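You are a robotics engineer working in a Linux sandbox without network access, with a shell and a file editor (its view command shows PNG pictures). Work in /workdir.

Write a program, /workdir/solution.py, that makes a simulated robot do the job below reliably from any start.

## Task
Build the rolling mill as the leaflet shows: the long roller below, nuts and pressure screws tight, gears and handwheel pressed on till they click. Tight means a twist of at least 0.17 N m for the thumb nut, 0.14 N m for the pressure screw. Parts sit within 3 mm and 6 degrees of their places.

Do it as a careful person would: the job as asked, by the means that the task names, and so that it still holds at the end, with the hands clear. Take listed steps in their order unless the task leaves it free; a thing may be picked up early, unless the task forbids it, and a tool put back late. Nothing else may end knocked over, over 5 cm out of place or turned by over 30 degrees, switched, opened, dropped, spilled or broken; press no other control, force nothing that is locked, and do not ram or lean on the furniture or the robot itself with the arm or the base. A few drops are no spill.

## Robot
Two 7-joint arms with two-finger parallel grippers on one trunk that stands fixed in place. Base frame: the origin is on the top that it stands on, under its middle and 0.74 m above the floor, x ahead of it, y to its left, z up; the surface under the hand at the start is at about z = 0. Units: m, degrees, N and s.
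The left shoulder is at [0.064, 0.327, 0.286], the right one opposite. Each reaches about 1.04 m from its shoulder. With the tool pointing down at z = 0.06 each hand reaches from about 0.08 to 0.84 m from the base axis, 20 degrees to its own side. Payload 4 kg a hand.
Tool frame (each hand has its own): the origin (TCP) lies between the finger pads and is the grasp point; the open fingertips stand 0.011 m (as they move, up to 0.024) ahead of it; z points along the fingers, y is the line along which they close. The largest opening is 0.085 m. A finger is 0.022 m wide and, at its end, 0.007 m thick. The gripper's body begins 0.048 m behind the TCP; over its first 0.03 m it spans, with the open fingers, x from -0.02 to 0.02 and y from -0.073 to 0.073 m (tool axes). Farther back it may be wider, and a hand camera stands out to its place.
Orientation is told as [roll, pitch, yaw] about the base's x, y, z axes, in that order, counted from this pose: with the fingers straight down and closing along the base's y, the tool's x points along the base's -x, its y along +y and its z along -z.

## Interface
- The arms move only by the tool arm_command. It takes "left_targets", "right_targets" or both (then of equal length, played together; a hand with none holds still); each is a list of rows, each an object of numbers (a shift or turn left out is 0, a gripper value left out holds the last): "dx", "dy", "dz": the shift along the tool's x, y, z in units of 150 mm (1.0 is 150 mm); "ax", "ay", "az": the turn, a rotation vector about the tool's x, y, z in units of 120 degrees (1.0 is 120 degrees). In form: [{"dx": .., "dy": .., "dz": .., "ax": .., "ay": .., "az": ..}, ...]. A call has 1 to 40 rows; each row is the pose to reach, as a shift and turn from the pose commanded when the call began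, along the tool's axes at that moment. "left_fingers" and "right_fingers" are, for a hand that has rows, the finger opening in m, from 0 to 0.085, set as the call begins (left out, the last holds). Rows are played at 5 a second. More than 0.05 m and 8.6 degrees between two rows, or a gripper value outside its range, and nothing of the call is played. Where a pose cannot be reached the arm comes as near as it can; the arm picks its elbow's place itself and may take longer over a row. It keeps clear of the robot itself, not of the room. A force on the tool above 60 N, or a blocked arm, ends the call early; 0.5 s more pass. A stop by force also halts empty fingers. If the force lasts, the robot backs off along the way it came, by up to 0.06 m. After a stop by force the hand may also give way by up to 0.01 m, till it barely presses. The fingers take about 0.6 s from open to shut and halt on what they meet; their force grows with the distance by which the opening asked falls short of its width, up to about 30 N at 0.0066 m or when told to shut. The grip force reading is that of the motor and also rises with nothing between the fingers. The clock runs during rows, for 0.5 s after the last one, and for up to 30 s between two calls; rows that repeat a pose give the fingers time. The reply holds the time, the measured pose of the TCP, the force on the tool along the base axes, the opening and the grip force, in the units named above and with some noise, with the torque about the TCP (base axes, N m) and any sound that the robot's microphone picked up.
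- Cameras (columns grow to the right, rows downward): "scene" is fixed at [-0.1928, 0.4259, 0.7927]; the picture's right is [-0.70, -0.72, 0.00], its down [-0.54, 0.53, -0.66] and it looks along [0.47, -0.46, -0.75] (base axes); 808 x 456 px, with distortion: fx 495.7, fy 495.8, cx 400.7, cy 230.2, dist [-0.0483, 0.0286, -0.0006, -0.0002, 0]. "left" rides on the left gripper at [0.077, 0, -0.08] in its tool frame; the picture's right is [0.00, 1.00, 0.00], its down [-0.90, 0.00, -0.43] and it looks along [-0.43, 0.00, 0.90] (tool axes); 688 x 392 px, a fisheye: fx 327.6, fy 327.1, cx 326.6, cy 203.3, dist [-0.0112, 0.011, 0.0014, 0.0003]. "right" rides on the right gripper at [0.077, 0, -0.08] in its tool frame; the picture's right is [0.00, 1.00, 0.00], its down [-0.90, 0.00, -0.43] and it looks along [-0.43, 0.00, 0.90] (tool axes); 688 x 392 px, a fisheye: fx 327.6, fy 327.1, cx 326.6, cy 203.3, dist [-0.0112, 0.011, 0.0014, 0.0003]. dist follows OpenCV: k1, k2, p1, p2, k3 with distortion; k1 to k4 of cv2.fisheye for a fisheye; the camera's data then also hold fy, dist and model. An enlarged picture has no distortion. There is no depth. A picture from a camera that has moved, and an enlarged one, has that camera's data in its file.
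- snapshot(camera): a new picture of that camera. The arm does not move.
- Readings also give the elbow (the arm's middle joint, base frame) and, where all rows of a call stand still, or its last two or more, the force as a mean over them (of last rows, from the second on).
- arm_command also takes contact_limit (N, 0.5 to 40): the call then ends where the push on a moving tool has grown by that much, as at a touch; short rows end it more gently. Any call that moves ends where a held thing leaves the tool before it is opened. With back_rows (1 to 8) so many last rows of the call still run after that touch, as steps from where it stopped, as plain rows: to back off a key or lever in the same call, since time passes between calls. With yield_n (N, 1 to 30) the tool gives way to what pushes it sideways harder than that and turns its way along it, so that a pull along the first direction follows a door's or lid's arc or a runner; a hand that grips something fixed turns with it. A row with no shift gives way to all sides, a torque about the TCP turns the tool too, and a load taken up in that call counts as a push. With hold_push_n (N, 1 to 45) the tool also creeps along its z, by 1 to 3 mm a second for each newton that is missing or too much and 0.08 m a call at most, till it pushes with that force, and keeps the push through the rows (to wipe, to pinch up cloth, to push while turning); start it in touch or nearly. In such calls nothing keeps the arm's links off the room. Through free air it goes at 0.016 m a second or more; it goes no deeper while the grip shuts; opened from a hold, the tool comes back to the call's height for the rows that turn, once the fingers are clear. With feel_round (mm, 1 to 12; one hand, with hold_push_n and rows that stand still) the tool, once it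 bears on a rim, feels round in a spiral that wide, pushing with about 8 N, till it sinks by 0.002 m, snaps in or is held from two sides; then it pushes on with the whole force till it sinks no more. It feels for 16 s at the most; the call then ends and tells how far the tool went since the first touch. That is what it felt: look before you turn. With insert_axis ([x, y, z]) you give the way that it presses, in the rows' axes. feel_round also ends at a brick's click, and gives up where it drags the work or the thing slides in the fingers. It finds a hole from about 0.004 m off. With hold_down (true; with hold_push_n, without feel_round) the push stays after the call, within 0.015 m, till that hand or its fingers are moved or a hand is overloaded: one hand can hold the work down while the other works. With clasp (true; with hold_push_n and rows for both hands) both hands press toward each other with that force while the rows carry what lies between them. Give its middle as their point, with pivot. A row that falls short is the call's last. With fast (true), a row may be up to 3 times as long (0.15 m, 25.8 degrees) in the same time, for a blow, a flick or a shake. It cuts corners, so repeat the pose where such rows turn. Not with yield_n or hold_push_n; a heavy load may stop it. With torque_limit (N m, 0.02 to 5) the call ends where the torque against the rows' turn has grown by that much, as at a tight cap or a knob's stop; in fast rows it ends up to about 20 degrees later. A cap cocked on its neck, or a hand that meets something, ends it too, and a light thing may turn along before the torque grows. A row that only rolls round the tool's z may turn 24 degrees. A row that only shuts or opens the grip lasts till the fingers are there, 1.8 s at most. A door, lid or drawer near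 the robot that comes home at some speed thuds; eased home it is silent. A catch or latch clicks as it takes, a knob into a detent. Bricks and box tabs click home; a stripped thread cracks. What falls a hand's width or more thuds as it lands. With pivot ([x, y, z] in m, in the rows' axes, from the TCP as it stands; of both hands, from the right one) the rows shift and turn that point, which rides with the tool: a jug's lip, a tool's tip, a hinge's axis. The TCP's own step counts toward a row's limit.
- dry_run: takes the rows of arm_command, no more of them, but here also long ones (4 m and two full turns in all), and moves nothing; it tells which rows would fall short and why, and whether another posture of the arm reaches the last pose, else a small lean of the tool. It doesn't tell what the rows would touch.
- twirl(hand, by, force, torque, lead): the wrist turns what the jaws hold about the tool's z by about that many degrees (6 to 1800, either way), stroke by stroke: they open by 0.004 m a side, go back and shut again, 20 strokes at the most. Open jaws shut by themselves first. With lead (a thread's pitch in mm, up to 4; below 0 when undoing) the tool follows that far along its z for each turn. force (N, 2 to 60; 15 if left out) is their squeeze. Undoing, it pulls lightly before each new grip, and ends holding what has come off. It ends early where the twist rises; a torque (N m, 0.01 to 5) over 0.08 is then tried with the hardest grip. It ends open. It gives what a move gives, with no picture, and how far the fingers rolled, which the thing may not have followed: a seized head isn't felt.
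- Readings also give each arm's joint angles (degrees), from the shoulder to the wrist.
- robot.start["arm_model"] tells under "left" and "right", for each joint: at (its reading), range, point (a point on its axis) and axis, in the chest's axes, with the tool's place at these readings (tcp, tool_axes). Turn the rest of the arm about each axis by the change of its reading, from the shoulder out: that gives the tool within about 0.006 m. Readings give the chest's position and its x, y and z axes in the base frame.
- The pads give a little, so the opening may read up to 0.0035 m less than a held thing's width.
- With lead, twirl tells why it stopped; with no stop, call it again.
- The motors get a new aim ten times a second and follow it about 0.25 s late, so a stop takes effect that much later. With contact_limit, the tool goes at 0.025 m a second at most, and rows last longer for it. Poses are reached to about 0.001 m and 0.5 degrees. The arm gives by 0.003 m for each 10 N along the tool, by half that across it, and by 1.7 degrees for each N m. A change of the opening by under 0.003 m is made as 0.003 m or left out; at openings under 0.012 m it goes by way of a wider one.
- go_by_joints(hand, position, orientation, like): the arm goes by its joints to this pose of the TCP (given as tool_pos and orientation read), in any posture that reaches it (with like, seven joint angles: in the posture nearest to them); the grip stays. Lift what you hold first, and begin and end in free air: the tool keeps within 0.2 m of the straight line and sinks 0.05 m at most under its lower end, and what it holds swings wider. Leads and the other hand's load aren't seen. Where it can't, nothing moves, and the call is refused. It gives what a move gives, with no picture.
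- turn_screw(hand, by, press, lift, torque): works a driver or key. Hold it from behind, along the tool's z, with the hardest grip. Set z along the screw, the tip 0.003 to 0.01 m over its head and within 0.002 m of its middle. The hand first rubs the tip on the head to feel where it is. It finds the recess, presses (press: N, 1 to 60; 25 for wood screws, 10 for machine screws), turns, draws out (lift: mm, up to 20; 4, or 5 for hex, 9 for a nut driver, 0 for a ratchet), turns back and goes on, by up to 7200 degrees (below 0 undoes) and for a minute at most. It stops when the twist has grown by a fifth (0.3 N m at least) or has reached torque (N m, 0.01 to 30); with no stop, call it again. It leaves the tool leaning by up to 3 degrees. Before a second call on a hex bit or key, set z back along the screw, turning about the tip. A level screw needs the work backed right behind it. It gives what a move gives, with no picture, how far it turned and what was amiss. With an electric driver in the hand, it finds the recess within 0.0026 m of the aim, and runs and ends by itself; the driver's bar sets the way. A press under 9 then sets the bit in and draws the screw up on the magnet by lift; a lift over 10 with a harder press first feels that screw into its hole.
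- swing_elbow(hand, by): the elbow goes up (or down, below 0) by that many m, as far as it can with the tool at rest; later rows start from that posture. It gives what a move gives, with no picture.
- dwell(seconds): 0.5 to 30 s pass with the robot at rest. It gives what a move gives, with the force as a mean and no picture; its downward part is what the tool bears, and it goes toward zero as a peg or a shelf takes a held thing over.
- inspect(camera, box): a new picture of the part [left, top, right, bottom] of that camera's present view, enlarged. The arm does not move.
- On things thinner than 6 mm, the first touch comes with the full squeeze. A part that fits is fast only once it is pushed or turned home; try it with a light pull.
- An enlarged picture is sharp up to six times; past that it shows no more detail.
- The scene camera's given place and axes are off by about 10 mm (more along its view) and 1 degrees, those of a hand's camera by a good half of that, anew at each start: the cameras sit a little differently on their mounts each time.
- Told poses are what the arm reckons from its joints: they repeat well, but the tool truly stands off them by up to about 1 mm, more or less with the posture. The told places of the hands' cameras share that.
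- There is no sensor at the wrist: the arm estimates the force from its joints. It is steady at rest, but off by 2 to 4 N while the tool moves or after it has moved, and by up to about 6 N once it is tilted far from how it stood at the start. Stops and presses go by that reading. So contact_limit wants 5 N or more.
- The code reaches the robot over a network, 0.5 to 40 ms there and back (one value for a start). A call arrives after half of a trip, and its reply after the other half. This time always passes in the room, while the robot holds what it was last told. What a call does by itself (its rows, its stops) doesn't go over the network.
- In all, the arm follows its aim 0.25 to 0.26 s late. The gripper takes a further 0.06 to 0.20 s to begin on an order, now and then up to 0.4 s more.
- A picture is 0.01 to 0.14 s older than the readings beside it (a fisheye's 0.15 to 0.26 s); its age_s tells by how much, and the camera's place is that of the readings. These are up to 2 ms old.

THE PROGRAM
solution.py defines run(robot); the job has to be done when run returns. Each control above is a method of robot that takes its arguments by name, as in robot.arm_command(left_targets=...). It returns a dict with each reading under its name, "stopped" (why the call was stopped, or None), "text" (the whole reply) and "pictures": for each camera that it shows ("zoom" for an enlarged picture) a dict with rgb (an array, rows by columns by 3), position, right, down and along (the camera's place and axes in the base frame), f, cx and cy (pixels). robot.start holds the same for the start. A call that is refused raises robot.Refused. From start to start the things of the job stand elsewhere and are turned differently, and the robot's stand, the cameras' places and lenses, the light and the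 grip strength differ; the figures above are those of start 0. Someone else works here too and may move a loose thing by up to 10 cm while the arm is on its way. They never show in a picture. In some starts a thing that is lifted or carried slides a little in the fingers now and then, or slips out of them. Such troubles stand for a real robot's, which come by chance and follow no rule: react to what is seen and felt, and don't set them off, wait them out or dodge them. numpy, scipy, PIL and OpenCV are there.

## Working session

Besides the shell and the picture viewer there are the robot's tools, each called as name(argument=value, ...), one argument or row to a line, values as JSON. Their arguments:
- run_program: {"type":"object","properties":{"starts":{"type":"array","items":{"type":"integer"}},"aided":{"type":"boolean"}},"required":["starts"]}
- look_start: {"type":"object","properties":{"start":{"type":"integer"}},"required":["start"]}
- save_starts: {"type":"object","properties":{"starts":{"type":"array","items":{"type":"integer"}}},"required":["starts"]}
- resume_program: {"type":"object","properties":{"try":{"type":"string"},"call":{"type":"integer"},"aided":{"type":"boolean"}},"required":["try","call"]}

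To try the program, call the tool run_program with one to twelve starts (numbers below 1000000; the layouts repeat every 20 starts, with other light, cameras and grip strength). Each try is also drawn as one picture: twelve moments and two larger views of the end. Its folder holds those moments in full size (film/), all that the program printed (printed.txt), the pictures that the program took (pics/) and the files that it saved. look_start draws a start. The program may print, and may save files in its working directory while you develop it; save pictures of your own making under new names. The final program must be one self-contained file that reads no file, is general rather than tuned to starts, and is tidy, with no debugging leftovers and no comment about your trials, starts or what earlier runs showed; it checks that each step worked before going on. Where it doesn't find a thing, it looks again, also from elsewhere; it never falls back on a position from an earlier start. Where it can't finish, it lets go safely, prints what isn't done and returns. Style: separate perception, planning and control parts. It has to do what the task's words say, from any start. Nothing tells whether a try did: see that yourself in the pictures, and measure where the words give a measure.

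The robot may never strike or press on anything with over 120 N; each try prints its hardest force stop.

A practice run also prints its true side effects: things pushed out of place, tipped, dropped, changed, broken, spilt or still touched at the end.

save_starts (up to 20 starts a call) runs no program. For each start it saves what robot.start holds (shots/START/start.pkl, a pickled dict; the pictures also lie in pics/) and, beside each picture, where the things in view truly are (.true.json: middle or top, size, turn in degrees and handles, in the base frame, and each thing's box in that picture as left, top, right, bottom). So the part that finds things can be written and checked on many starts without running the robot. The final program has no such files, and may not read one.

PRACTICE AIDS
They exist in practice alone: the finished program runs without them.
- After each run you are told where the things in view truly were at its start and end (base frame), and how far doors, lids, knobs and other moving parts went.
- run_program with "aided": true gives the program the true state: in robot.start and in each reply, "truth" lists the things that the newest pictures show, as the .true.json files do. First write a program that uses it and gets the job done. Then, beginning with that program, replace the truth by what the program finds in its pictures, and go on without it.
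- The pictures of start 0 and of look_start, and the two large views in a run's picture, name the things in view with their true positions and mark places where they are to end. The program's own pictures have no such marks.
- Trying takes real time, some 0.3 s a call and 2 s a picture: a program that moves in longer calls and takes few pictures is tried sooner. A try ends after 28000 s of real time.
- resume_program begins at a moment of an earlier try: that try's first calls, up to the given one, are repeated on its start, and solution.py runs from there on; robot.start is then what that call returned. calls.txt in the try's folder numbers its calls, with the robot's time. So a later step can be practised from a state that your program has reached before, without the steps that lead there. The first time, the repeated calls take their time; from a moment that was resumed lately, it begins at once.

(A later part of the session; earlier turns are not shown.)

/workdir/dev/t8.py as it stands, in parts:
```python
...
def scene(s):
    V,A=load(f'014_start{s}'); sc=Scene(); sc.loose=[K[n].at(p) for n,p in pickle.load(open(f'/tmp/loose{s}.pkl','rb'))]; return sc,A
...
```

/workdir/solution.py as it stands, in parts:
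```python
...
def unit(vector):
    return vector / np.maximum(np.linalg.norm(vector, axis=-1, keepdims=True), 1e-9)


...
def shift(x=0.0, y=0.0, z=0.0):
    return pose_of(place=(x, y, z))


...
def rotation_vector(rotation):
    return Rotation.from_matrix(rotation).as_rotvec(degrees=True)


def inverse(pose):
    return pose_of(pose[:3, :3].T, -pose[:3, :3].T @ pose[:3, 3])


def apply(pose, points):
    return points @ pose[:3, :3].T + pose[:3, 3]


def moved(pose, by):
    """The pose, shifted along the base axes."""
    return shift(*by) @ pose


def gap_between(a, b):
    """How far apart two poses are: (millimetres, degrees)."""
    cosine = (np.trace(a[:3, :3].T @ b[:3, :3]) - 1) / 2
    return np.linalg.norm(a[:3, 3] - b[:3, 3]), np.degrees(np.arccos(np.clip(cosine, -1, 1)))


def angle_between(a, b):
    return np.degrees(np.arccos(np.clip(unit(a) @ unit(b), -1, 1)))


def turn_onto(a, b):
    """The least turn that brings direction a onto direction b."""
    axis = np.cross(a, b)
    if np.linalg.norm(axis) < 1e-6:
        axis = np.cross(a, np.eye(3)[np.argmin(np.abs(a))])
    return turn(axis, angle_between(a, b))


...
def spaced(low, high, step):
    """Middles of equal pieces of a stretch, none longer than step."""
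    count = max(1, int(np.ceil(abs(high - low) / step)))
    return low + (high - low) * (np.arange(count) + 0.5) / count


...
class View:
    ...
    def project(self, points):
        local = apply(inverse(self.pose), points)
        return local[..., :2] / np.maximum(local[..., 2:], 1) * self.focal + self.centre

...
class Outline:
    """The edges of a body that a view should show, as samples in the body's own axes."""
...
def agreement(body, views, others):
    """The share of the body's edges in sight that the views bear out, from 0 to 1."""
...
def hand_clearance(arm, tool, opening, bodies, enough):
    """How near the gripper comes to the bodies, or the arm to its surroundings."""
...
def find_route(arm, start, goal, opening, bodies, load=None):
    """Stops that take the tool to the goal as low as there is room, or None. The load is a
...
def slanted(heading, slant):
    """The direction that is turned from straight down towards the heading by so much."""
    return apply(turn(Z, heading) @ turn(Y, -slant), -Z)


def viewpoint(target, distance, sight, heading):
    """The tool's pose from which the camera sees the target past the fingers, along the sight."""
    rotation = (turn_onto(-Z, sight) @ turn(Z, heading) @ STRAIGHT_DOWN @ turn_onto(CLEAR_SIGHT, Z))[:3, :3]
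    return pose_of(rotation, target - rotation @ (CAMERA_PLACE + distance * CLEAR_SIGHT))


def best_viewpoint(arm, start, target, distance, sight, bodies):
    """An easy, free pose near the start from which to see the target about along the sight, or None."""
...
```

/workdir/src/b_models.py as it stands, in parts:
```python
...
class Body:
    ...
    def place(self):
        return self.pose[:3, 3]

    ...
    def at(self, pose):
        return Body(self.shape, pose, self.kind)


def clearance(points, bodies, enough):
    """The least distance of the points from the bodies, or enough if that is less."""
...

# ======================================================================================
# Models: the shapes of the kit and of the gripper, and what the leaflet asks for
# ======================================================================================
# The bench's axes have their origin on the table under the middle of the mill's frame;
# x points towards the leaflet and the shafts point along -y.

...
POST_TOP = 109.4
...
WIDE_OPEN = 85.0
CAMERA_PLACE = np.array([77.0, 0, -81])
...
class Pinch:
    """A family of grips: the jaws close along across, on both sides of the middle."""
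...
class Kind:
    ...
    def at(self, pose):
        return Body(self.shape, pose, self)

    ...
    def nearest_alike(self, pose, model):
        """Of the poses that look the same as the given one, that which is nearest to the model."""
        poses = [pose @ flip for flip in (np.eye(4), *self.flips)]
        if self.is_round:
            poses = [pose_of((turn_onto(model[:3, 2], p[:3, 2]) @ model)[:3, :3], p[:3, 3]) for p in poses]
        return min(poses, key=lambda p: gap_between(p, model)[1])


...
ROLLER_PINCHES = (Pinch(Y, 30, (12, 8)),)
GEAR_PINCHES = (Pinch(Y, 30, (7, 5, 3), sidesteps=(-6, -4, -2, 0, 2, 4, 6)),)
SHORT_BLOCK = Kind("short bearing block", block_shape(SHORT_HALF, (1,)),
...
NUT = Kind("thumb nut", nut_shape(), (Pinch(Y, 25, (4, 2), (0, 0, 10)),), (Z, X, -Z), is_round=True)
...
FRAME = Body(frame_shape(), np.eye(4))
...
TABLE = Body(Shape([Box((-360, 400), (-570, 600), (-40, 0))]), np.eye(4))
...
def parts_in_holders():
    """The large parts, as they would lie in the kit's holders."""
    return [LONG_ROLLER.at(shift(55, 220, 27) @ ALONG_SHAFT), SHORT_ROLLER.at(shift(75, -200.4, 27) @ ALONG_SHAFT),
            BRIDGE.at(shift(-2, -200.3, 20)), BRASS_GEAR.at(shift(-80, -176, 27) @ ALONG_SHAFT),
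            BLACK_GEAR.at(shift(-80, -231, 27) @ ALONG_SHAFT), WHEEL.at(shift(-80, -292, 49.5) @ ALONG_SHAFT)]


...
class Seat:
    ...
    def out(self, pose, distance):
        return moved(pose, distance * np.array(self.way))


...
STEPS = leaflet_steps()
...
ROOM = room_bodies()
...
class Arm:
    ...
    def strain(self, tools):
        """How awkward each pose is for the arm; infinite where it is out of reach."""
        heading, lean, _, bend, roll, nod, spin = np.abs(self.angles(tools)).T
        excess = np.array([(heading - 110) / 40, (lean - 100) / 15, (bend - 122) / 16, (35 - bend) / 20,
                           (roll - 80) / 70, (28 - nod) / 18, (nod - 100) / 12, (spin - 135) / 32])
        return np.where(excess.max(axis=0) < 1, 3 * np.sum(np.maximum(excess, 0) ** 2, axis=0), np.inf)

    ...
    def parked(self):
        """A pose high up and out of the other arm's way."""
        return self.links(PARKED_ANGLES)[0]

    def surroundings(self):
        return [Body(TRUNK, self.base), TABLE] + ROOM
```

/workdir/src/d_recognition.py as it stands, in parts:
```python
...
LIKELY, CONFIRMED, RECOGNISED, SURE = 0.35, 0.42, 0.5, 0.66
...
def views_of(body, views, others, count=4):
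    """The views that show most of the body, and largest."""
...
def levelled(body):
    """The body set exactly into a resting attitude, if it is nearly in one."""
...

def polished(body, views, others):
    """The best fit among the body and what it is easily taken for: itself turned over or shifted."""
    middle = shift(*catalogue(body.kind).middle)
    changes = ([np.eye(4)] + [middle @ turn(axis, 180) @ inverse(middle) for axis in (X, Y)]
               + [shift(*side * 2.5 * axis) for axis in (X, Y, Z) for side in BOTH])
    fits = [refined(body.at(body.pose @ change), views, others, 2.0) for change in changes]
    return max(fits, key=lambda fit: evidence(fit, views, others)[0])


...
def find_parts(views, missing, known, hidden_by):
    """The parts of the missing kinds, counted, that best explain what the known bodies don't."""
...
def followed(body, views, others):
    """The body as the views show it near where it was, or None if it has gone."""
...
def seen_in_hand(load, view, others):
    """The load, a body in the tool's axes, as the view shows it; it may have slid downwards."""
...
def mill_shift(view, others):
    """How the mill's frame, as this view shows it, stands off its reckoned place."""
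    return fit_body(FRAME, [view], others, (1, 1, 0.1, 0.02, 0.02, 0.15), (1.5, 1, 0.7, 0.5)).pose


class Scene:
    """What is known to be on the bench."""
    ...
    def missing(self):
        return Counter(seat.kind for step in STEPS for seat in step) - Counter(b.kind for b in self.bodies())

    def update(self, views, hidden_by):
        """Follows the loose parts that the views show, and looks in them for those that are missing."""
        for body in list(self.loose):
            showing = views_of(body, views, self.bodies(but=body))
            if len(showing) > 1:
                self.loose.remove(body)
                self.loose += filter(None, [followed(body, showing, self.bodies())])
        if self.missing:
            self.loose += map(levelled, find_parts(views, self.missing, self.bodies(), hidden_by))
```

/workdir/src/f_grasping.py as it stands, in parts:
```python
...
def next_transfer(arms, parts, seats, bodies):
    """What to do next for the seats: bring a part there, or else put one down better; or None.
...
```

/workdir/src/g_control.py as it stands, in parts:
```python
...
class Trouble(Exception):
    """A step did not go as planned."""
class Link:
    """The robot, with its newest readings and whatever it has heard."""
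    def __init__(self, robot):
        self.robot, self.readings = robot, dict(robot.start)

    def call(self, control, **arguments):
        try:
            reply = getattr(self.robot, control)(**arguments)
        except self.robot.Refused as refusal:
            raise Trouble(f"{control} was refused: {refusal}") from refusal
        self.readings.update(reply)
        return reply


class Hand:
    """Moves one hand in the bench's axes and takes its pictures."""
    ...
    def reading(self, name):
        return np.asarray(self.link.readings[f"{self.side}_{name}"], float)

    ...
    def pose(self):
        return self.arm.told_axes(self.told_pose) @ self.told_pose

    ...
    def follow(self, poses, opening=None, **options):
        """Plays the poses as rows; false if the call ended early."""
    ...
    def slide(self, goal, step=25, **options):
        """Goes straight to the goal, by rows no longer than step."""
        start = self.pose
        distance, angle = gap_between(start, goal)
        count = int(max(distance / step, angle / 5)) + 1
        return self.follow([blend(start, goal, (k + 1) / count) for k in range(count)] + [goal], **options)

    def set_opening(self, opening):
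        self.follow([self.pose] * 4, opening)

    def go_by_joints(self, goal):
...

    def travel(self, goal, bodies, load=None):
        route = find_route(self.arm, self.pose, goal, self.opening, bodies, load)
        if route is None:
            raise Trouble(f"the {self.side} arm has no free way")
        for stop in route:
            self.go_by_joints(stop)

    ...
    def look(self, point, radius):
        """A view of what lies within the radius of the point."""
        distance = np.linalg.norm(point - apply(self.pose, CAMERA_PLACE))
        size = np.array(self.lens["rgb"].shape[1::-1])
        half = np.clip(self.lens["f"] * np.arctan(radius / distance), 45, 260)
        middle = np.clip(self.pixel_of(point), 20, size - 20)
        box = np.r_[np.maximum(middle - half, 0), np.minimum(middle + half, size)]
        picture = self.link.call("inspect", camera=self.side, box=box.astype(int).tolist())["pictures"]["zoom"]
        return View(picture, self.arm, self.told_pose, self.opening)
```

```bash
cd /workdir; python - <<'EOF'
p='src/b_models.py'; s=open(p).read()
s=s.replace("Pinch(Y, 30, (7, 5, 3), sidesteps=(-6, -4, -2, 0, 2, 4, 6))","Pinch(Y, 30, (6, 4, 2.5), sidesteps=(-5, -3, 0, 3, 5))")
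open(p,'w').write(s)
p='src/d_recognition.py'; s=open(p).read()
s=s.replace('''def polished(''','''def settled(body, others):
    """The body set right onto what bears it, if it is nearly there."""
    body = levelled(body)
    skin = apply(body.pose, body.shape.skin(2.5))
    gap = clearance(skin[skin[:, 2] < skin[:, 2].min() + 1] + 2.5 * Z, others + [TABLE], 5) - 2.5
    return body.at(moved(body.pose, -gap * Z)) if abs(gap) < 2 else body


def polished(''')
s=s.replace('''                self.loose += filter(None, [followed(body, showing, self.bodies())])
''','''                self.add(filter(None, [followed(body, showing, self.bodies())]))
''').replace('''            self.loose += map(levelled, find_parts(views, self.missing, self.bodies(), hidden_by))
''','''            self.add(find_parts(views, self.missing, self.bodies(), hidden_by))
''').replace('''    def update(self, views''','''    def add(self, parts):
        self.loose += [settled(part, self.fixed) for part in parts]

    def update(self, views''')
open(p,'w').write(s)
p='src/g_control.py'; s=open(p).read()
s=s.replace("# ======================================================================================\n\n\n\nclass Trouble","# ======================================================================================\n\n\nclass Trouble")
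s=s.replace('''    def set_opening(''','''    def settle(self, goal, way):
        """Brings the tool closely in line with the goal. The arm ignores the smallest
        corrections unless it moves along the way as well."""
        for _ in range(6):
            miss = goal[:3, 3] - self.pose[:3, 3]
            if np.linalg.norm(np.cross(miss, way)) < 0.15 and max(gap_between(self.pose, goal)) < 0.6:
                break
            self.follow([moved(goal, 2 * way), moved(goal, 2 * way), moved(goal, way), goal, goal])

    def set_opening(''')
s=s.replace('''        self.readings.update(reply)
''','''        self.readings.update(reply)
        self.clicks += "click" in reply["text"]
''').replace("self.robot, self.readings = robot, dict(robot.start)","self.robot, self.readings, self.clicks = robot, dict(robot.start), 0")
s=s.replace('''        """A view of what lies within the radius of the point."""
''','''        """A view of what lies within the radius of the point, once the hand has come to rest."""
        self.follow([self.pose])
''')
open(p,'w').write(s)
EOF
cat > src/h_job.py <<'EOF'


# ======================================================================================
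# Control: the job
# ======================================================================================

TOUCH = 7.0
SEARCH_OFFSETS = [(0.0, 0.0)] + [(r * np.cos(a), r * np.sin(a)) for r, count in ((0.6, 6), (1.2, 10))
                                 for a in spaced(0, 2 * np.pi, 2 * np.pi / count)]


class Job:
    def __init__(self, robot):
        self.link, self.scene = Link(robot), Scene()
        self.hands = self.left, self.right = Hand(self.link, "left"), Hand(self.link, "right")
        self.hand = self.left

    def call_on(self, hand):
        """Makes room for this hand to work."""
        if hand is not self.hand:
            self.hand.travel(self.hand.arm.parked(), self.scene.bodies())
            self.hand = hand

    def look_from(self, sight, target, distance, radius, near=None):
        """The views, one or none, that the working hand gets of the target about along the sight."""
        hand, bodies = self.hand, self.scene.bodies()
        goal = best_viewpoint(hand.arm, hand.pose if near is None else near, target, distance, sight, bodies)
        if goal is None or not hand.can_travel(goal, bodies):
            return []
        hand.travel(goal, bodies)
        return [hand.look(target, radius)]

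    def find_bench(self):
        for hand in (self.right, self.left):
            hand.go_by_joints(hand.arm.parked())
        ahead = np.array([300.0, 0, 0])
        self.left.go_by_joints(viewpoint(ahead, 500, -Z, 0))
        bench, score = find_bench(self.left.look(ahead, 520))
        for hand in self.hands:
            hand.arm.base = inverse(bench)

    def calibrate(self, hand):
        self.call_on(hand)
        middle, bodies, views = POST_TOP / 2 * Z, self.scene.bodies(), []
        headings = np.repeat((0, 90, 180, 270), 2) * (1 if hand is self.left else -1)
        for heading, distance, slant in zip(headings, (250, 300, 240, 330) * 2, (5, 35, 35, 0, 0, 25, 35, 0)):
            goal = viewpoint(middle, distance, slanted(heading, slant), heading)
            if hand.arm.strain([goal])[0] < 4 and hand_clearance(hand.arm, goal, WIDE_OPEN, bodies, 15) >= 15:
                if hand.can_travel(goal, bodies):
                    hand.travel(goal, bodies)
                    views.append(hand.look(middle, 105))
        if calibrate(hand.arm, views) < 4:
            raise Trouble(f"the {hand.side} camera does not find the mill's frame")

    def sweep(self, hand):
        """Views of this hand's half of the table, each place from two sides."""
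        self.call_on(hand)
        side = 1 if hand is self.left else -1
        tiles = [np.array([x, side * y, 15.0]) for x, y in ((15, 105), (15, 315), (-165, 315), (-165, 105))]
        return [view for heading, order in ((-90 * side, tiles), (90 * side, tiles[::-1])) for tile in order
                for view in self.look_from(slanted(heading, 22), tile, 330, 150)]

    def get_ready(self):
        self.find_bench()
        views = []
        for hand in self.hands:
            self.calibrate(hand)
            views += self.sweep(hand)
        self.scene.loose = parts_in_holders()
        self.scene.update(views, self.hand.arm.surroundings()[:1] + ROOM)

    def take(self, transfer):
        """Picks the part up; gives it as a body in the tool's axes."""
        hand, part, grip = self.hand, transfer.part, transfer.taking.grip
        others = self.scene.bodies(but=part)
        above = moved(transfer.taking.tool, HOVER * Z)
        hand.set_opening(min(grip.width + TAKING_ROOM, WIDE_OPEN))
        sight = unit(part.place - apply(above, CAMERA_PLACE))
        views = self.look_from(unit(sight * (-0.3, -0.3, 1)), part.place, 190, part.shape.radius + 25, above)
        hand.travel(above, self.scene.bodies())
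        views.append(hand.look(part.place, part.shape.radius + 25))
        seen = followed(part.at(transfer.taking.pose), views, others)
        if seen is None:
            raise Trouble(f"the {part.kind.name} is not where it was")
        tool = seen.pose @ grip.pose
        hand.slide(moved(tool, 22 * Z), contact_limit=TOUCH)
        if not hand.slide(tool, step=3, contact_limit=TOUCH):
            raise Trouble(f"the fingers met something at the {part.kind.name}")
        hand.set_opening(grip.width - 9)
        if abs(hand.opening - grip.width + 1.5) > 3.5:
            raise Trouble(f"the {part.kind.name} is not between the fingers")
        self.scene.loose.remove(part)
        x, _, z = apply(inverse(hand.pose), seen.place) - inverse(grip.pose)[:3, 3]
        load = part.at(shift(x, 0, z) @ inverse(grip.pose))
        hand.slide(moved(hand.pose, HOVER * Z), step=12)
        return load

    def aim(self, load, stance):
        """Looks at load and mill together; gives the load and the tool's pose that would seat it."""
        hand = self.hand
        view = hand.look(apply(hand.pose, load.place), load.shape.radius + 40)
        load, share = seen_in_hand(load, view, self.scene.bodies())
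        if share < CONFIRMED:
            raise Trouble(f"the {load.kind.name} is not seen in the hand")
        load = load.at(load.kind.nearest_alike(load.pose, inverse(stance.grip.pose)))
        mill = mill_shift(view, self.scene.mounted + [load.at(view.tool @ load.pose)])
        return load, mill @ stance.pose @ inverse(load.pose)

    def enter(self, seat, seated):
        """Feeds the load into its guide, feeling around for it; gives the seated pose as found."""
        hand, way = self.hand, np.array(seat.way, float)
        for offset in SEARCH_OFFSETS:
            tool = moved(seated, apply(turn_onto(Z, way), np.r_[offset, 0]))
            hand.settle(seat.out(tool, seat.entry + 2), way)
            inside = seat.out(tool, seat.entry - 3.5)
            if hand.slide(inside, step=0.9, contact_limit=5) and (hand.pose - inside)[:3, 3] @ way < 1.2:
                return tool
        raise Trouble(f"the {seat.name} does not go in")

    def put(self, load, stance):
        hand, seat = self.hand, stance.seat
        seated = stance.pose @ inverse(load.pose)
        hand.travel(seat.out(seated, seat.clear), self.scene.bodies(), load)
        load, seated = self.aim(load, stance)
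        if seat.entry:
            hand.slide(seat.out(seated, seat.entry + 5), step=4, contact_limit=TOUCH)
            load, seated = self.aim(load, stance)
            seated = self.enter(seat, seated)
        hand.slide(seat.out(seated, stance.drop), step=2, contact_limit=TOUCH)
        self.fasten(seat, seated, stance)
        hand.set_opening(min(stance.grip.width + RELEASING_ROOM, WIDE_OPEN))
        hand.slide(seat.out(seated, seat.clear + 10), step=10)

    def fasten(self, seat, seated, stance):
        pass

    def mount(self, seat):
        for _ in range(4):
            arms = [(hand.arm, 0 if hand is self.hand else 1.5) for hand in self.hands]
            parts = [part for part in self.scene.loose if part.kind is seat.kind]
            transfer = next_transfer(arms, parts, [seat], self.scene.bodies())
            if transfer is None:
                raise Trouble(f"there is no way to bring a {seat.kind.name}")
            self.call_on(next(hand for hand in self.hands if hand.arm is transfer.arm))
            self.put(self.take(transfer), transfer.putting)
            part = seat.kind.at(transfer.putting.pose)
            if transfer.putting.seat is seat:
                self.scene.mounted.append(part)
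                return
            self.scene.loose.append(part)


def run(robot):
    job = Job(robot)
    job.get_ready()
    for step in STEPS:
        for seat in step:
            job.mount(seat)
EOF
python - <<'EOF'
p='/workdir/src/g_control.py'; s=open(p).read()
s=s.replace('''    def travel(self''','''    def can_travel(self, goal, bodies):
        return find_route(self.arm, self.pose, goal, self.opening, bodies) is not None

    def travel(self''')
open(p,'w').write(s)
EOF
cat > dev/spy.py <<'EOF'


# ---- development harness ----
import pickle as _pk, time as _tm, base64 as _b64, traceback as _tb, sys as _sys
np.set_printoptions(precision=2, suppress=True, linewidth=200)
_log = None; _n = [0]; _job = [None]
def say(*a):
    global _log
    if _log is None: _log = open('log.txt', 'w')
    print(*a, file=_log, flush=True)
def _show(p): return f"{p[:3,3]}{rotation_vector(p[:3,:3]).round(1)}"
_KINDS = {st.kind.name: st.kind for step in STEPS for st in step}
_call = Link.call
def _spy_call(self, control, **kw):
    try: r = _call(self, control, **kw)
    except Trouble as e: say('REFUSED', e); raise
    _n[0] += 1; job = _job[0]
    side = kw.get('hand') or kw.get('camera') or ('left' if 'left_targets' in kw else 'right')
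    h = job.left if side == 'left' else job.right
    if control == 'inspect' or (control == 'arm_command' and len(kw[side + '_targets']) == 1 and len(kw) == 1): return r
    who = []; f = _sys._getframe(1)
    while f and len(who) < 3:
        if f.f_code.co_name not in ('follow', 'wrapped', '<genexpr>', '<listcomp>'): who.append(f.f_code.co_name)
        f = f.f_back
    opts = {k: (round(v, 4) if isinstance(v, float) else v) for k, v in kw.items() if not k.endswith('targets') and k not in ('hand', 'position', 'orientation', 'like')}
    extra = [l for l in r['text'].split('\n') if not l.startswith(('time_s', 'left_', 'right_', 'chest'))]
    say(f"  #{_n[0]} {r['time_s']:.0f}s {side[0].upper()} {'<'.join(who)} {opts or ''} at {h.pose[:3,3]} F{h.reading('ft_force').round(0)} o{h.opening:.1f}", ('STOP ' + str(r['stopped'])) if r['stopped'] else '', ' / '.join(x for x in extra if x.strip())[:400])
    return r
Link.call = _spy_call
def _draw(view, bodies, others, name):
    im = view.rgb[:, :, ::-1].copy()
    for b in bodies:
        o = Outline(view, b, [x for x in others if x is not b])
        for u in view.project(apply(b.pose, o.points)): cv2.circle(im, tuple(int(a) for a in u * 16), 14, (255, 255, 0), -1, cv2.LINE_AA, 4)
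    cv2.imwrite(f'v{_n[0]:04d}_{name}.jpg', im)
def _wrap(name, after):
    inner = globals()[name]
    def wrapped(*a, **k):
        t = _tm.process_time(); r = inner(*a, **k); after(r, _tm.process_time() - t, *a, **k); return r
    globals()[name] = wrapped
def _a(r, t, load, view, others):
    say('in hand', load.kind.name, 'share %.2f' % r[1], 'change', (r[0].place - load.place), rotation_vector(r[0].pose[:3, :3] @ load.pose[:3, :3].T))
    b = r[0].at(view.tool @ r[0].pose); _draw(view, [b, FRAME], others + [b], 'hand')
_wrap('seen_in_hand', _a)
_wrap('mill_shift', lambda r, t, view, others: say('mill shift', _show(r)))
def _a(r, t, body, views, others):
    say('followed', body.kind.name, len(views), None if r is None else ('%.2f' % agreement(r, views, others), r.place - body.place, rotation_vector(r.pose[:3, :3] @ body.pose[:3, :3].T)))
    if len(views) <= 2:
        for k, v in enumerate(views): _draw(v, [r or body], others, f'follow{k}')
_wrap('followed', _a)
def _a(tr, t, arms, parts, seats, bodies):
    say('PLAN', seats[0].name, '%.0fs' % t, None if tr is None else '-> %s c%.1f w%d lean %d/%d drop %g from %s grip %s' % (tr.putting.seat.name, tr.cost, tr.taking.grip.width, angle_between(tr.taking.tool[:3, 2], -Z), angle_between(tr.putting.tool[:3, 2], -Z), tr.putting.drop, tr.part.place.round(), inverse(tr.taking.grip.pose)[:3, 3]))
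_wrap('next_transfer', _a)
_wrap('find_bench', lambda r, t, v: say('bench', _show(r[0]), r[1]))
_wrap('calibrate', lambda r, t, arm, views: say('calibrated', r, len(views), _show(inverse(arm.base))))
_wrap('find_parts', lambda r, t, views, missing, known, h: say('found %.0fs' % t, len(views), 'views; of', {k.name: v for k, v in missing.items()}, [(b.kind.name[:7], b.place.round().tolist(), round(angle_between(b.pose[:3, 2], Z)), round(float(agreement(b, views_of(b, views, known), known)), 2)) for b in r]))
def _save(job):
    st = dict(n=_n[0], arms=[(h.arm.base, h.arm.mount, h.arm.offsets) for h in job.hands], hand=job.hand.side, lens=[({k: (v if k != 'rgb' else v.shape) for k, v in h.lens.items()}, h.camera) for h in job.hands],
              start={k: v for k, v in job.link.robot.start.items() if k in ('arm_model', 'chest position')},
              loose=[(b.kind.name, b.pose) for b in job.scene.loose], mounted=[(b.kind.name, b.pose) for b in job.scene.mounted])
    _pk.dump(st, open(f'state{len(st["mounted"]):02d}.pkl', 'wb')); say('CHECKPOINT', len(st['mounted']), 'call', _n[0])
_mount = Job.mount
def _spy_mount(self, seat):
    _save(self); return _mount(self, seat)
Job.mount = _spy_mount
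_init = Job.__init__
def _spy_init(self, robot):
    _job[0] = self
    if not RESUME: return _init(self, robot)
    st = _pk.loads(_b64.b64decode(RESUME)); _n[0] = st['n']
    for k, v in st['start'].items(): robot.start[k] = v
    robot.start['pictures'] = {s: {**l, 'rgb': np.zeros(l['rgb'], np.uint8)} for s, (l, _) in zip(('left', 'right'), st['lens'])}
    _init(self, robot)
    for h, a, (_, cam) in zip(self.hands, st['arms'], st['lens']): h.arm.base, h.arm.mount, h.arm.offsets = a; h.camera = cam
    self.hand = self.left if st['hand'] == 'left' else self.right
    self.scene.loose = [_KINDS[n].at(p) for n, p in st['loose']]; self.scene.mounted = [_KINDS[n].at(p) for n, p in st['mounted']]
    self.get_ready = lambda: None
    self.mount = lambda seat: None if any(b.kind is seat.kind and np.linalg.norm(b.place - seat.pose[:3, 3]) < 6 for b in self.scene.mounted) else Job.mount(self, seat)
Job.__init__ = _spy_init
_run = run
def run(robot):
    try: _run(robot)
    except Exception: say(_tb.format_exc())
EOF
cat > dev/build.py <<'EOF'
"""build.py [--resume state.pkl] [extra files]: concatenates src (and extras) to solution.py"""
import sys,glob,base64,pickle
a=sys.argv[1:]; res=''
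if a and a[0]=='--resume':
    raw=open(a[1],'rb').read(); res=base64.b64encode(raw).decode(); print('resume at call',pickle.loads(raw)['n']); a=a[2:]
parts=[open(f).read() for f in sorted(glob.glob('/workdir/src/*.py'))]+([f'\nRESUME = {res!r}\n'] if a else [])+[open(f).read() for f in a]
open('/workdir/solution.py','w').write(''.join(parts))
EOF
cat > dev/x3.py <<'EOF'
_m2 = Job.mount
def _stop_at(self, seat):
    if seat.kind is NUT: _save(self); raise Trouble('stop')
    return _m2(self, seat)
Job.mount = _stop_at
EOF
python dev/build.py dev/spy.py dev/x3.py; python -c "import solution"
```

```text
(no output)
```

run_program(
  starts=[0,4,12],
)

```text
start 0: the program ran to its end; ended at 228 s after 115 calls; force stops 0; side effects: mill low1 is still touched; picture: runs/015_start0/film.png
truly, at the start (base frame, m): short bearing block middle [0.128, 0.174, 0.007], turned -6.0 degrees; tall bearing block middle [0.231, 0.079, 0.027], turned 124.0 degrees; short bearing block middle [0.23, 0.222, 0.019], turned -90.0 degrees; short bearing block middle [0.312, 0.274, 0.019], turned 59.0 degrees; tall bearing block middle [0.353, 0.054, 0.027], turned -171.0 degrees; short bearing block middle [0.292, 0.222, 0.019], turned -90.0 degrees; long roller middle [0.38, 0.158, 0.027], turned 180.0 degrees; short roller middle [0.4, -0.254, 0.027], turned 180.0 degrees; top bridge middle [0.323, -0.248, 0.027], turned -90.0 degrees; brass gear middle [0.245, -0.224, 0.027], turned 180.0 degrees; black gear middle [0.245, -0.279, 0.027], turned 180.0 degrees; handwheel middle [0.245, -0.34, 0.05], turned 180.0 degrees; thumb nut middle [0.165, -0.1, 0.008], turned -178.0 degrees; pressure screw middle [0.121, -0.241, 0.011], turned -139.0 degrees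; thumb nut middle [0.242, 0.147, 0.02], turned -123.0 degrees; pressure screw middle [0.198, 0.021, 0.021], turned -154.0 degrees
truly, at the end (base frame, m): short bearing block middle [0.128, 0.174, 0.007], turned -6.0 degrees; tall bearing block middle [0.231, 0.079, 0.027], turned 124.0 degrees; short bearing block middle [0.23, 0.222, 0.019], turned -90.0 degrees; short bearing block middle [0.313, 0.274, 0.074], turned 59.0 degrees; tall bearing block middle [0.353, 0.054, 0.027], turned -171.0 degrees; short bearing block middle [0.292, 0.222, 0.019], turned -90.0 degrees; long roller middle [0.38, 0.158, 0.027], turned 180.0 degrees; short roller middle [0.4, -0.254, 0.027], turned 180.0 degrees; top bridge middle [0.323, -0.248, 0.027], turned -90.0 degrees; brass gear middle [0.245, -0.224, 0.027], turned 180.0 degrees; black gear middle [0.245, -0.279, 0.027], turned 180.0 degrees; handwheel middle [0.245, -0.34, 0.05], turned 180.0 degrees; thumb nut middle [0.165, -0.1, 0.008], turned -178.0 degrees; pressure screw middle [0.121, -0.241, 0.011], turned -139.0 degrees; thumb nut middle [0.242, 0.147, 0.02], turned -123.0 degrees; pressure screw middle [0.198, 0.021, 0.021], turned -154.0 degrees

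start 4: the program ran to its end; ended at 235 s after 115 calls; force stops 0; side effects: mill low1 is still touched; picture: runs/015_start4/film.png
truly, at the start (base frame, m): short bearing block middle [0.231, -0.032, 0.019], turned -156.0 degrees; tall bearing block middle [0.157, 0.283, 0.011], turned 138.0 degrees; short bearing block middle [0.23, 0.322, 0.019], turned -90.0 degrees; short bearing block middle [0.28, 0.194, 0.019], turned -105.0 degrees; tall bearing block middle [0.388, 0.148, 0.027], turned 65.0 degrees; short bearing block middle [0.292, 0.322, 0.019], turned -90.0 degrees; long roller middle [0.38, 0.258, 0.027], turned 180.0 degrees; short roller middle [0.4, -0.154, 0.027], turned 180.0 degrees; top bridge middle [0.323, -0.148, 0.027], turned -90.0 degrees; brass gear middle [0.245, -0.124, 0.027], turned 180.0 degrees; black gear middle [0.245, -0.179, 0.027], turned 180.0 degrees; handwheel middle [0.245, -0.24, 0.05], turned 180.0 degrees; thumb nut middle [0.22, -0.087, 0.02], turned 75.0 degrees; pressure screw middle [0.156, 0.186, 0.01], turned 156.0 degrees; thumb nut middle [0.146, -0.158, 0.008], turned -85.0 degrees; pressure screw middle [0.142, -0.084, 0.011], turned 144.0 degrees
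truly, at the end (base frame, m): short bearing block middle [0.231, -0.032, 0.019], turned -156.0 degrees; tall bearing block middle [0.157, 0.283, 0.011], turned 138.0 degrees; short bearing block middle [0.23, 0.322, 0.019], turned -90.0 degrees; short bearing block middle [0.28, 0.194, 0.074], turned -105.0 degrees; tall bearing block middle [0.388, 0.148, 0.027], turned 65.0 degrees; short bearing block middle [0.292, 0.322, 0.019], turned -90.0 degrees; long roller middle [0.38, 0.258, 0.027], turned 180.0 degrees; short roller middle [0.4, -0.154, 0.027], turned 180.0 degrees; top bridge middle [0.323, -0.148, 0.027], turned -90.0 degrees; brass gear middle [0.245, -0.124, 0.027], turned 180.0 degrees; black gear middle [0.245, -0.179, 0.027], turned 180.0 degrees; handwheel middle [0.245, -0.24, 0.05], turned 180.0 degrees; thumb nut middle [0.22, -0.087, 0.02], turned 75.0 degrees; pressure screw middle [0.156, 0.186, 0.01], turned 156.0 degrees; thumb nut middle [0.146, -0.158, 0.008], turned -85.0 degrees; pressure screw middle [0.142, -0.084, 0.011], turned 144.0 degrees

start 12: the program ran to its end; ended at 329 s after 148 calls; force stops 0; side effects: mill high0 is still touched; picture: runs/015_start12/film.png
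truly, at the start (base frame, m): short bearing block middle [0.255, 0.154, 0.019], turned 167.0 degrees; tall bearing block middle [0.167, 0.213, 0.015], turned 104.0 degrees; short bearing block middle [0.23, 0.322, 0.019], turned -90.0 degrees; short bearing block middle [0.336, 0.321, 0.019], turned 1.0 degrees; tall bearing block middle [0.332, 0.266, 0.027], turned 144.0 degrees; short bearing block middle [0.292, 0.322, 0.019], turned -90.0 degrees; long roller middle [0.38, 0.258, 0.027], turned 180.0 degrees; short roller middle [0.4, -0.154, 0.027], turned 180.0 degrees; top bridge middle [0.323, -0.148, 0.027], turned -90.0 degrees; brass gear middle [0.245, -0.124, 0.027], turned 180.0 degrees; black gear middle [0.245, -0.179, 0.027], turned 180.0 degrees; handwheel middle [0.245, -0.24, 0.05], turned 180.0 degrees; thumb nut middle [0.177, 0.139, 0.008], turned -132.0 degrees; pressure screw middle [0.246, -0.04, 0.023], turned -168.0 degrees; thumb nut middle [0.174, 0.032, 0.012], turned 92.0 degrees; pressure screw middle [0.173, -0.101, 0.011], turned -60.0 degrees
truly, at the end (base frame, m): short bearing block middle [0.325, 0.01, 0.053], turned 90.0 degrees; tall bearing block middle [0.167, 0.213, 0.015], turned 104.0 degrees; short bearing block middle [0.231, 0.322, 0.075], turned -90.0 degrees; short bearing block middle [0.336, 0.321, 0.019], turned 1.0 degrees; tall bearing block middle [0.332, 0.266, 0.027], turned 144.0 degrees; short bearing block middle [0.292, 0.322, 0.019], turned -90.0 degrees; long roller middle [0.38, 0.258, 0.027], turned 180.0 degrees; short roller middle [0.4, -0.154, 0.027], turned 180.0 degrees; top bridge middle [0.323, -0.148, 0.027], turned -90.0 degrees; brass gear middle [0.245, -0.124, 0.027], turned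 180.0 degrees; black gear middle [0.245, -0.179, 0.027], turned 180.0 degrees; handwheel middle [0.245, -0.24, 0.05], turned 180.0 degrees; thumb nut middle [0.177, 0.139, 0.008], turned -132.0 degrees; pressure screw middle [0.245, -0.035, 0.023], turned 134.0 degrees; thumb nut middle [0.174, 0.032, 0.012], turned 92.0 degrees; pressure screw middle [0.173, -0.101, 0.011], turned -60.0 degrees
```

```bash
cd /workdir/runs; sed -n '/CHECKPOINT 0/,$p' 015_start12/log.txt | cut -c1-260; tail -22 015_start0/log.txt | cut -c1-220; grep -h "found\|calibrated\|bench " 015_start0/log.txt | cut -c1-300
```

```text
CHECKPOINT 0 call 103
PLAN lower bearing block 4s -> lower bearing block c3.5 w22 lean 0/0 drop 5 from [-70. 102.  19.] grip [ 0.    0.   21.54]
  #104 216s R set_opening<take<mount {'right_fingers': 0.0338} at [ 14.98 -70.   252.36] F[-2. -1.  0.] o34.6  right joints allow a turn about the tool's z of: [280.0, -190.0]
  #105 220s R go_by_joints<travel<look_from  at [-56.86   9.45 181.01] F[-1. -0. -0.] o34.6  
  #106 224s R go_by_joints<travel<look_from  at [-129.71   89.12  109.33] F[-2.  1.  2.] o34.6  
  #109 226s R go_by_joints<travel<take  at [-129.61   89.22  109.63] F[-2.  1.  2.] o34.6  
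  #110 232s R go_by_joints<travel<take  at [-69.62 102.05 109.91] F[-2. -2.  0.] o34.6  
  #111 233s R go_by_joints<travel<take  at [-69.61 102.34  95.41] F[-0. -2.  0.] o34.6  
followed short bearing block 2 ('0.84', array([-0.04,  0.44,  0.19]), array([0.  , 0.  , 0.14]))
  #114 236s R slide<take<mount {'contact_limit': 7.0} at [-69.79 102.24  62.69] F[-1. -1. -0.] o34.6  right joints allow a turn about the tool's z of: [230.0, -210.0]
  #115 239s R slide<take<mount {'contact_limit': 7.0} at [-70.07 102.73  40.89] F[-0. -0.  2.] o34.6  right joints allow a turn about the tool's z of: [230.0, -210.0]
  #116 240s R set_opening<take<mount {'right_fingers': 0.0138} at [-70.07 102.73  40.79] F[-2.  0.  1.] o22.7  right joints allow a turn about the tool's z of: [230.0, -210.0]
  #117 242s R slide<take<mount  at [-70.31 102.95  95.71] F[-0. -0. -1.] o22.7  right joints allow a turn about the tool's z of: [220.0, -210.0]
  #118 244s R go_by_joints<travel<put  at [-70.19 102.87 220.53] F[-2. -1. -0.] o22.7  
  #119 248s R go_by_joints<travel<put  at [  0.15 -41.87 220.1 ] F[ 0. -1. -2.] o22.7  
  #120 249s R go_by_joints<travel<put  at [ -0.22 -41.78 169.69] F[1. 0. 0.] o22.7  
in hand short bearing block share 0.86 change [-0.05  0.23  0.08] [ 0.05  0.67 -0.04]
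mill shift [ 0.22 -0.16  0.01][ 0.  0. -0.]
  #123 252s R slide<put<mount {'contact_limit': 7.0} at [ -0.   -41.29 143.18] F[-2.  1.  0.] o22.7  right joints allow a turn about the tool's z of: [180.0, -290.0]
in hand short bearing block share 0.89 change [-0.04 -0.24  0.41] [-0.02 -0.49 -0.08]
mill shift [0.43 0.04 0.  ][-0.  0.  0.]
  #126 255s R settle<enter<put  at [  1.1  -42.39 140.18] F[-1. -2. -1.] o22.7  right joints allow a turn about the tool's z of: [180.0, -290.0]
  #127 256s R settle<enter<put  at [  0.5  -41.19 140.18] F[0. 0. 0.] o22.7  right joints allow a turn about the tool's z of: [180.0, -290.0]
  #128 258s R settle<enter<put  at [  0.8  -41.89 141.08] F[-0. -1.  1.] o22.7  right joints allow a turn about the tool's z of: [180.0, -290.0]
  #129 259s R settle<enter<put  at [  0.8  -41.99 140.08] F[-1. -1.  1.] o22.7  right joints allow a turn about the tool's z of: [180.0, -290.0]
  #130 261s R settle<enter<put  at [  1.   -41.19 140.68] F[-0.  0. -1.] o22.7  right joints allow a turn about the tool's z of: [180.0, -290.0]
  #131 262s R settle<enter<put  at [  0.1  -41.79 140.38] F[ 1. -2.  1.] o22.7  right joints allow a turn about the tool's z of: [180.0, -290.0]
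  #132 264s R slide<enter<put {'contact_limit': 5} at [  0.7  -41.79 135.18] F[-1. -1.  1.] o22.7  right joints allow a turn about the tool's z of: [180.0, -290.0]
  #133 271s R slide<put<mount {'contact_limit': 7.0} at [  0.64 -41.81  79.16] F[ 0. -1. -0.] o22.7  right joints allow a turn about the tool's z of: [180.0, -290.0]
  #134 272s R set_opening<put<mount {'right_fingers': 0.0308} at [  0.44 -41.91  79.66] F[-0. -0.  0.] o30.2  right joints allow a turn about the tool's z of: [180.0, -290.0]
  #135 275s R slide<put<mount  at [  0.77 -41.38 181.29] F[-1.  0. -0.] o30.2  right joints allow a turn about the tool's z of: [180.0, -290.0]
CHECKPOINT 1 call 135
PLAN lower bearing block 50s -> free place c13.2 w33 lean 45/45 drop 1 from [-95. 271.  19.] grip [-0.    0.   26.22]
  #136 307s R set_opening<take<mount {'right_fingers': 0.0446} at [  0.67 -41.38 180.99] F[-1.  1. -0.] o44.3  right joints allow a turn about the tool's z of: [180.0, -290.0]
  #137 311s R go_by_joints<travel<look_from  at [-84.15 243.16 124.46] F[-0. -1.  0.] o44.3  
  #140 316s R go_by_joints<travel<take  at [-89.26 247.93 108.62] F[ 3. -1.  2.] o44.3  
  #141 320s R go_by_joints<travel<take  at [-94.48 251.92  92.59] F[-0.  1.  2.] o44.3  
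followed short bearing block 2 ('0.94', array([ 0.09, -0.27,  0.94]), array([-0.  , -0.  , -0.12]))
  #144 323s R slide<take<mount {'contact_limit': 7.0} at [-95.74 252.23  60.39] F[-1.  1.  4.] o44.3  right joints allow a turn about the tool's z of: [200.0, -180.0]
  #145 325s R slide<take<mount {'contact_limit': 7.0} at [-94.22 251.32  38.79] F[1. 1. 3.] o44.3  right joints allow a turn about the tool's z of: [200.0, -190.0]
  #146 327s R set_opening<take<mount {'right_fingers': 0.0246} at [-94.32 251.22  38.58] F[0. 0. 4.] o33.8  right joints allow a turn about the tool's z of: [200.0, -190.0]
  #147 329s R slide<take<mount  at [-93.89 251.32  94.39] F[-1.  0.  3.] o33.8  right joints allow a turn about the tool's z of: [200.0, -220.0]
REFUSED go_by_joints was refused: it found no way there; nothing moved
Traceback (most recent call last):
  File "solution.py", line 1433, in call
    reply = getattr(self.robot, control)(**arguments)
Refused: it found no way there; nothing moved

The above exception was the direct cause of the following exception:

Traceback (most recent call last):
  File "solution.py", line 1783, in run
    try: _run(robot)
         ~~~~^^^^^^^
  File "solution.py", line 1699, in run
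    job.mount(seat)
    ~~~~~~~~~^^^^^^
  File "solution.py", line 1788, in _stop_at
    return _m2(self, seat)
  File "solution.py", line 1765, in _spy_mount
    _save(self); return _mount(self, seat)
                        ~~~~~~^^^^^^^^^^^^
  File "solution.py", line 1686, in mount
    self.put(self.take(transfer), transfer.putting)
    ~~~~~~~~^^^^^^^^^^^^^^^^^^^^^^^^^^^^^^^^^^^^^^^
  File "solution.py", line 1664, in put
    hand.travel(seat.out(seated, seat.clear), self.scene.bodies(), load)
    ~~~~~~~~~~~^^^^^^^^^^^^^^^^^^^^^^^^^^^^^^^^^^^^^^^^^^^^^^^^^^^^^^^^^
  File "solution.py", line 1519, in travel
    self.go_by_joints(stop)
    ~~~~~~~~~~~~~~~~~^^^^^^
  File "solution.py", line 1505, in go_by_joints
    reply = self.link.call("go_by_joints", hand=self.side, position=(told[:3, 3] / 1000).tolist(),
  File "solution.py", line 1716, in _spy_call
    try: r = _call(self, control, **kw)
             ~~~~~^^^^^^^^^^^^^^^^^^^^^
  File "solution.py", line 1435, in call
    raise Trouble(f"{control} was refused: {refusal}") from refusal
<run_path>.Trouble: go_by_joints was refused: it found no way there; nothing moved

Traceback (most recent call last):
  File "solution.py", line 1783, in run
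    try: _run(robot)
         ~~~~^^^^^^^
  File "solution.py", line 1699, in run
    job.mount(seat)
    ~~~~~~~~~^^^^^^
  File "solution.py", line 1788, in _stop_at
    return _m2(self, seat)
  File "solution.py", line 1765, in _spy_mount
    _save(self); return _mount(self, seat)
                        ~~~~~~^^^^^^^^^^^^
  File "solution.py", line 1686, in mount
    self.put(self.take(transfer), transfer.putting)
    ~~~~~~~~^^^^^^^^^^^^^^^^^^^^^^^^^^^^^^^^^^^^^^^
  File "solution.py", line 1664, in put
    hand.travel(seat.out(seated, seat.clear), self.scene.bodies(), load)
    ~~~~~~~~~~~^^^^^^^^^^^^^^^^^^^^^^^^^^^^^^^^^^^^^^^^^^^^^^^^^^^^^^^^^
  File "solution.py", line 1517, in travel
    raise Trouble(f"the {self.side} arm has no free way")
<run_path>.Trouble: the right arm has no free way

bench [325.64 -44.66   0.  ][0. 0. 0.] 0.63549453
calibrated 8 8 [325.41 -47.66  -0.01][0. 0. 0.]
calibrated 8 8 [326.09 -48.7    0.06][-0.   0.  -0.2]
found 32s 16 views; of {'short bearing block': 4, 'tall bearing block': 2, 'thumb nut': 2, 'pressure screw': 2} [('tall be', [-94.0, 127.0, 27.0], 0, 0.87), ('tall be', [28.0, 102.0, 27.0], 0, 0.84), ('short b', [-13.0, 322.0, 18.0], 0, 0.84), ('short b', [-95.0, 270.0, 19.0], 180, 0.84), ('short b'
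```

```bash
cd /workdir; cat dev/x2.py | head -40; cut -c1-200 runs/011_start0/log.txt | head -70; grep -h "found" runs/015_start12/log.txt | cut -c100-600; sed -n '/CHECKPOINT 0/,$p' runs/015_start0/log.txt | head -16| cut -c1-170
```

```text
def run(robot):
    np.set_printoptions(precision=1, suppress=True, linewidth=200)
    link = Link(robot); L, R = Hand(link, 'left'), Hand(link, 'right')
    def P(x, y, z, yaw): return shift(x, y, z) @ turn(Z, yaw) @ STRAIGHT_DOWN
    R.park()
    g = P(325, -50, 200, 90); L.come_out(g); cmd = [g]
    def rel(ways, hold=1, **k):
        rows = []
        for w in list(ways) + [ways[-1]] * hold:
            d = cmd[0][:3, :3].T @ np.array(w, float) / 150; rows.append(dict(dx=d[0], dy=d[1], dz=d[2]))
        link.call('arm_command', left_targets=rows, **k); cmd[0] = moved(cmd[0], ways[-1])
        return L.pose[:3, 3] - cmd[0][:3, 3]
    print(rel([(0, 0, -20), (0, 0, -40)]))
    for ax in (X, Y, Z):
        E = np.array([rel([ax * s]) for s in [0.3] * 5 + [-0.3] * 7 + [1, 1, -1, -1, 3, -3]])
        print(E.T)
    print('descents')
    for step in (1, 3, 10):
        rel([(0, 0, 30)])
        print(step, [rel([(0, 0, -k * step) for k in range(1, 1 + max(1, 10 // step))]) for _ in range(3)], L.reading('ft_force'))
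    rel([(0, 0, 30)])
    print('limit', [rel([(0, 0, -10)], contact_limit=6) for _ in range(3)], L.reading('ft_force'))
    for k in range(3): link.call('dwell', seconds=1.5); print(L.pose[:3, 3] - cmd[0][:3, 3])
e screw': 2} [('tall be', [-158.0, 161.0, 15.0], 0, 0.82), ('short b', [-70.0, 102.0, 19.0], 1, 0.85), ('short b', [11.0, 270.0, 19.0], 2, 0.88), ('short b', [-95.0, 271.0, 19.0], 180, 0.81), ('short b', [-33.0, 271.0, 19.0], 180, 0.82), ('tall be', [7.0, 215.0, 27.0], 179, 0.78), ('pressur', [-152.0, -153.0, 11.0], 77, 0.74), ('thumb n', [-148.0, 87.0, -0.0], 1, 0.73), ('pressur', [-79.0, -91.0, 22.0], 75, 0.65), ('thumb n', [-144.0, -20.0, 13.0], 91, 0.7)]



CHECKPOINT 0 call 104
PLAN lower bearing block 2s -> lower bearing block c3.5 w22 lean 0/0 drop 5 from [-13. 322.  19.] grip [ 0.    0.   21.54]
  #105 213s R set_opening<take<mount {'right_fingers': 0.0338} at [ 43.63 -63.27 249.7 ] F[-0. -2. -1.] o33.7  right joints allow a turn about the tool's z of: [320.0, -1
  #106 216s R go_by_joints<travel<look_from  at [ 47.1  286.81 102.68] F[-0. -1.  0.] o33.7  
  #109 219s R go_by_joints<travel<take  at [-13.67 322.26  95.18] F[ 0.  0. -1.] o33.7  
followed short bearing block 2 ('0.93', array([-0.04, -0.49, -0.83]), array([-0.  ,  0.  ,  0.04]))
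  #112 222s R slide<take<mount {'contact_limit': 7.0} at [-13.39 321.48  61.89] F[ 1. -2. -1.] o33.7  right joints allow a turn about the tool's z of: [280.0, -110.0]
  #113 224s R slide<take<mount {'contact_limit': 7.0} at [-13.3  321.7   40.09] F[-2. -1.  1.] o33.7  right joints allow a turn about the tool's z of: [280.0, -110.0]
  #114 226s R set_opening<take<mount {'right_fingers': 0.0138} at [-13.2  321.8   40.29] F[-2. -1.  1.] o22.9  right joints allow a turn about the tool's z of: [280.0, -1
  #115 228s R slide<take<mount  at [-12.77 321.76  95.28] F[-2. -1. -1.] o22.9  right joints allow a turn about the tool's z of: [280.0, -110.0]
Traceback (most recent call last):
  File "solution.py", line 1783, in run
    try: _run(robot)
         ~~~~^^^^^^^
  File "solution.py", line 1699, in run
    job.mount(seat)cut: runs/011_start0/log.txt: No such file or directory
```

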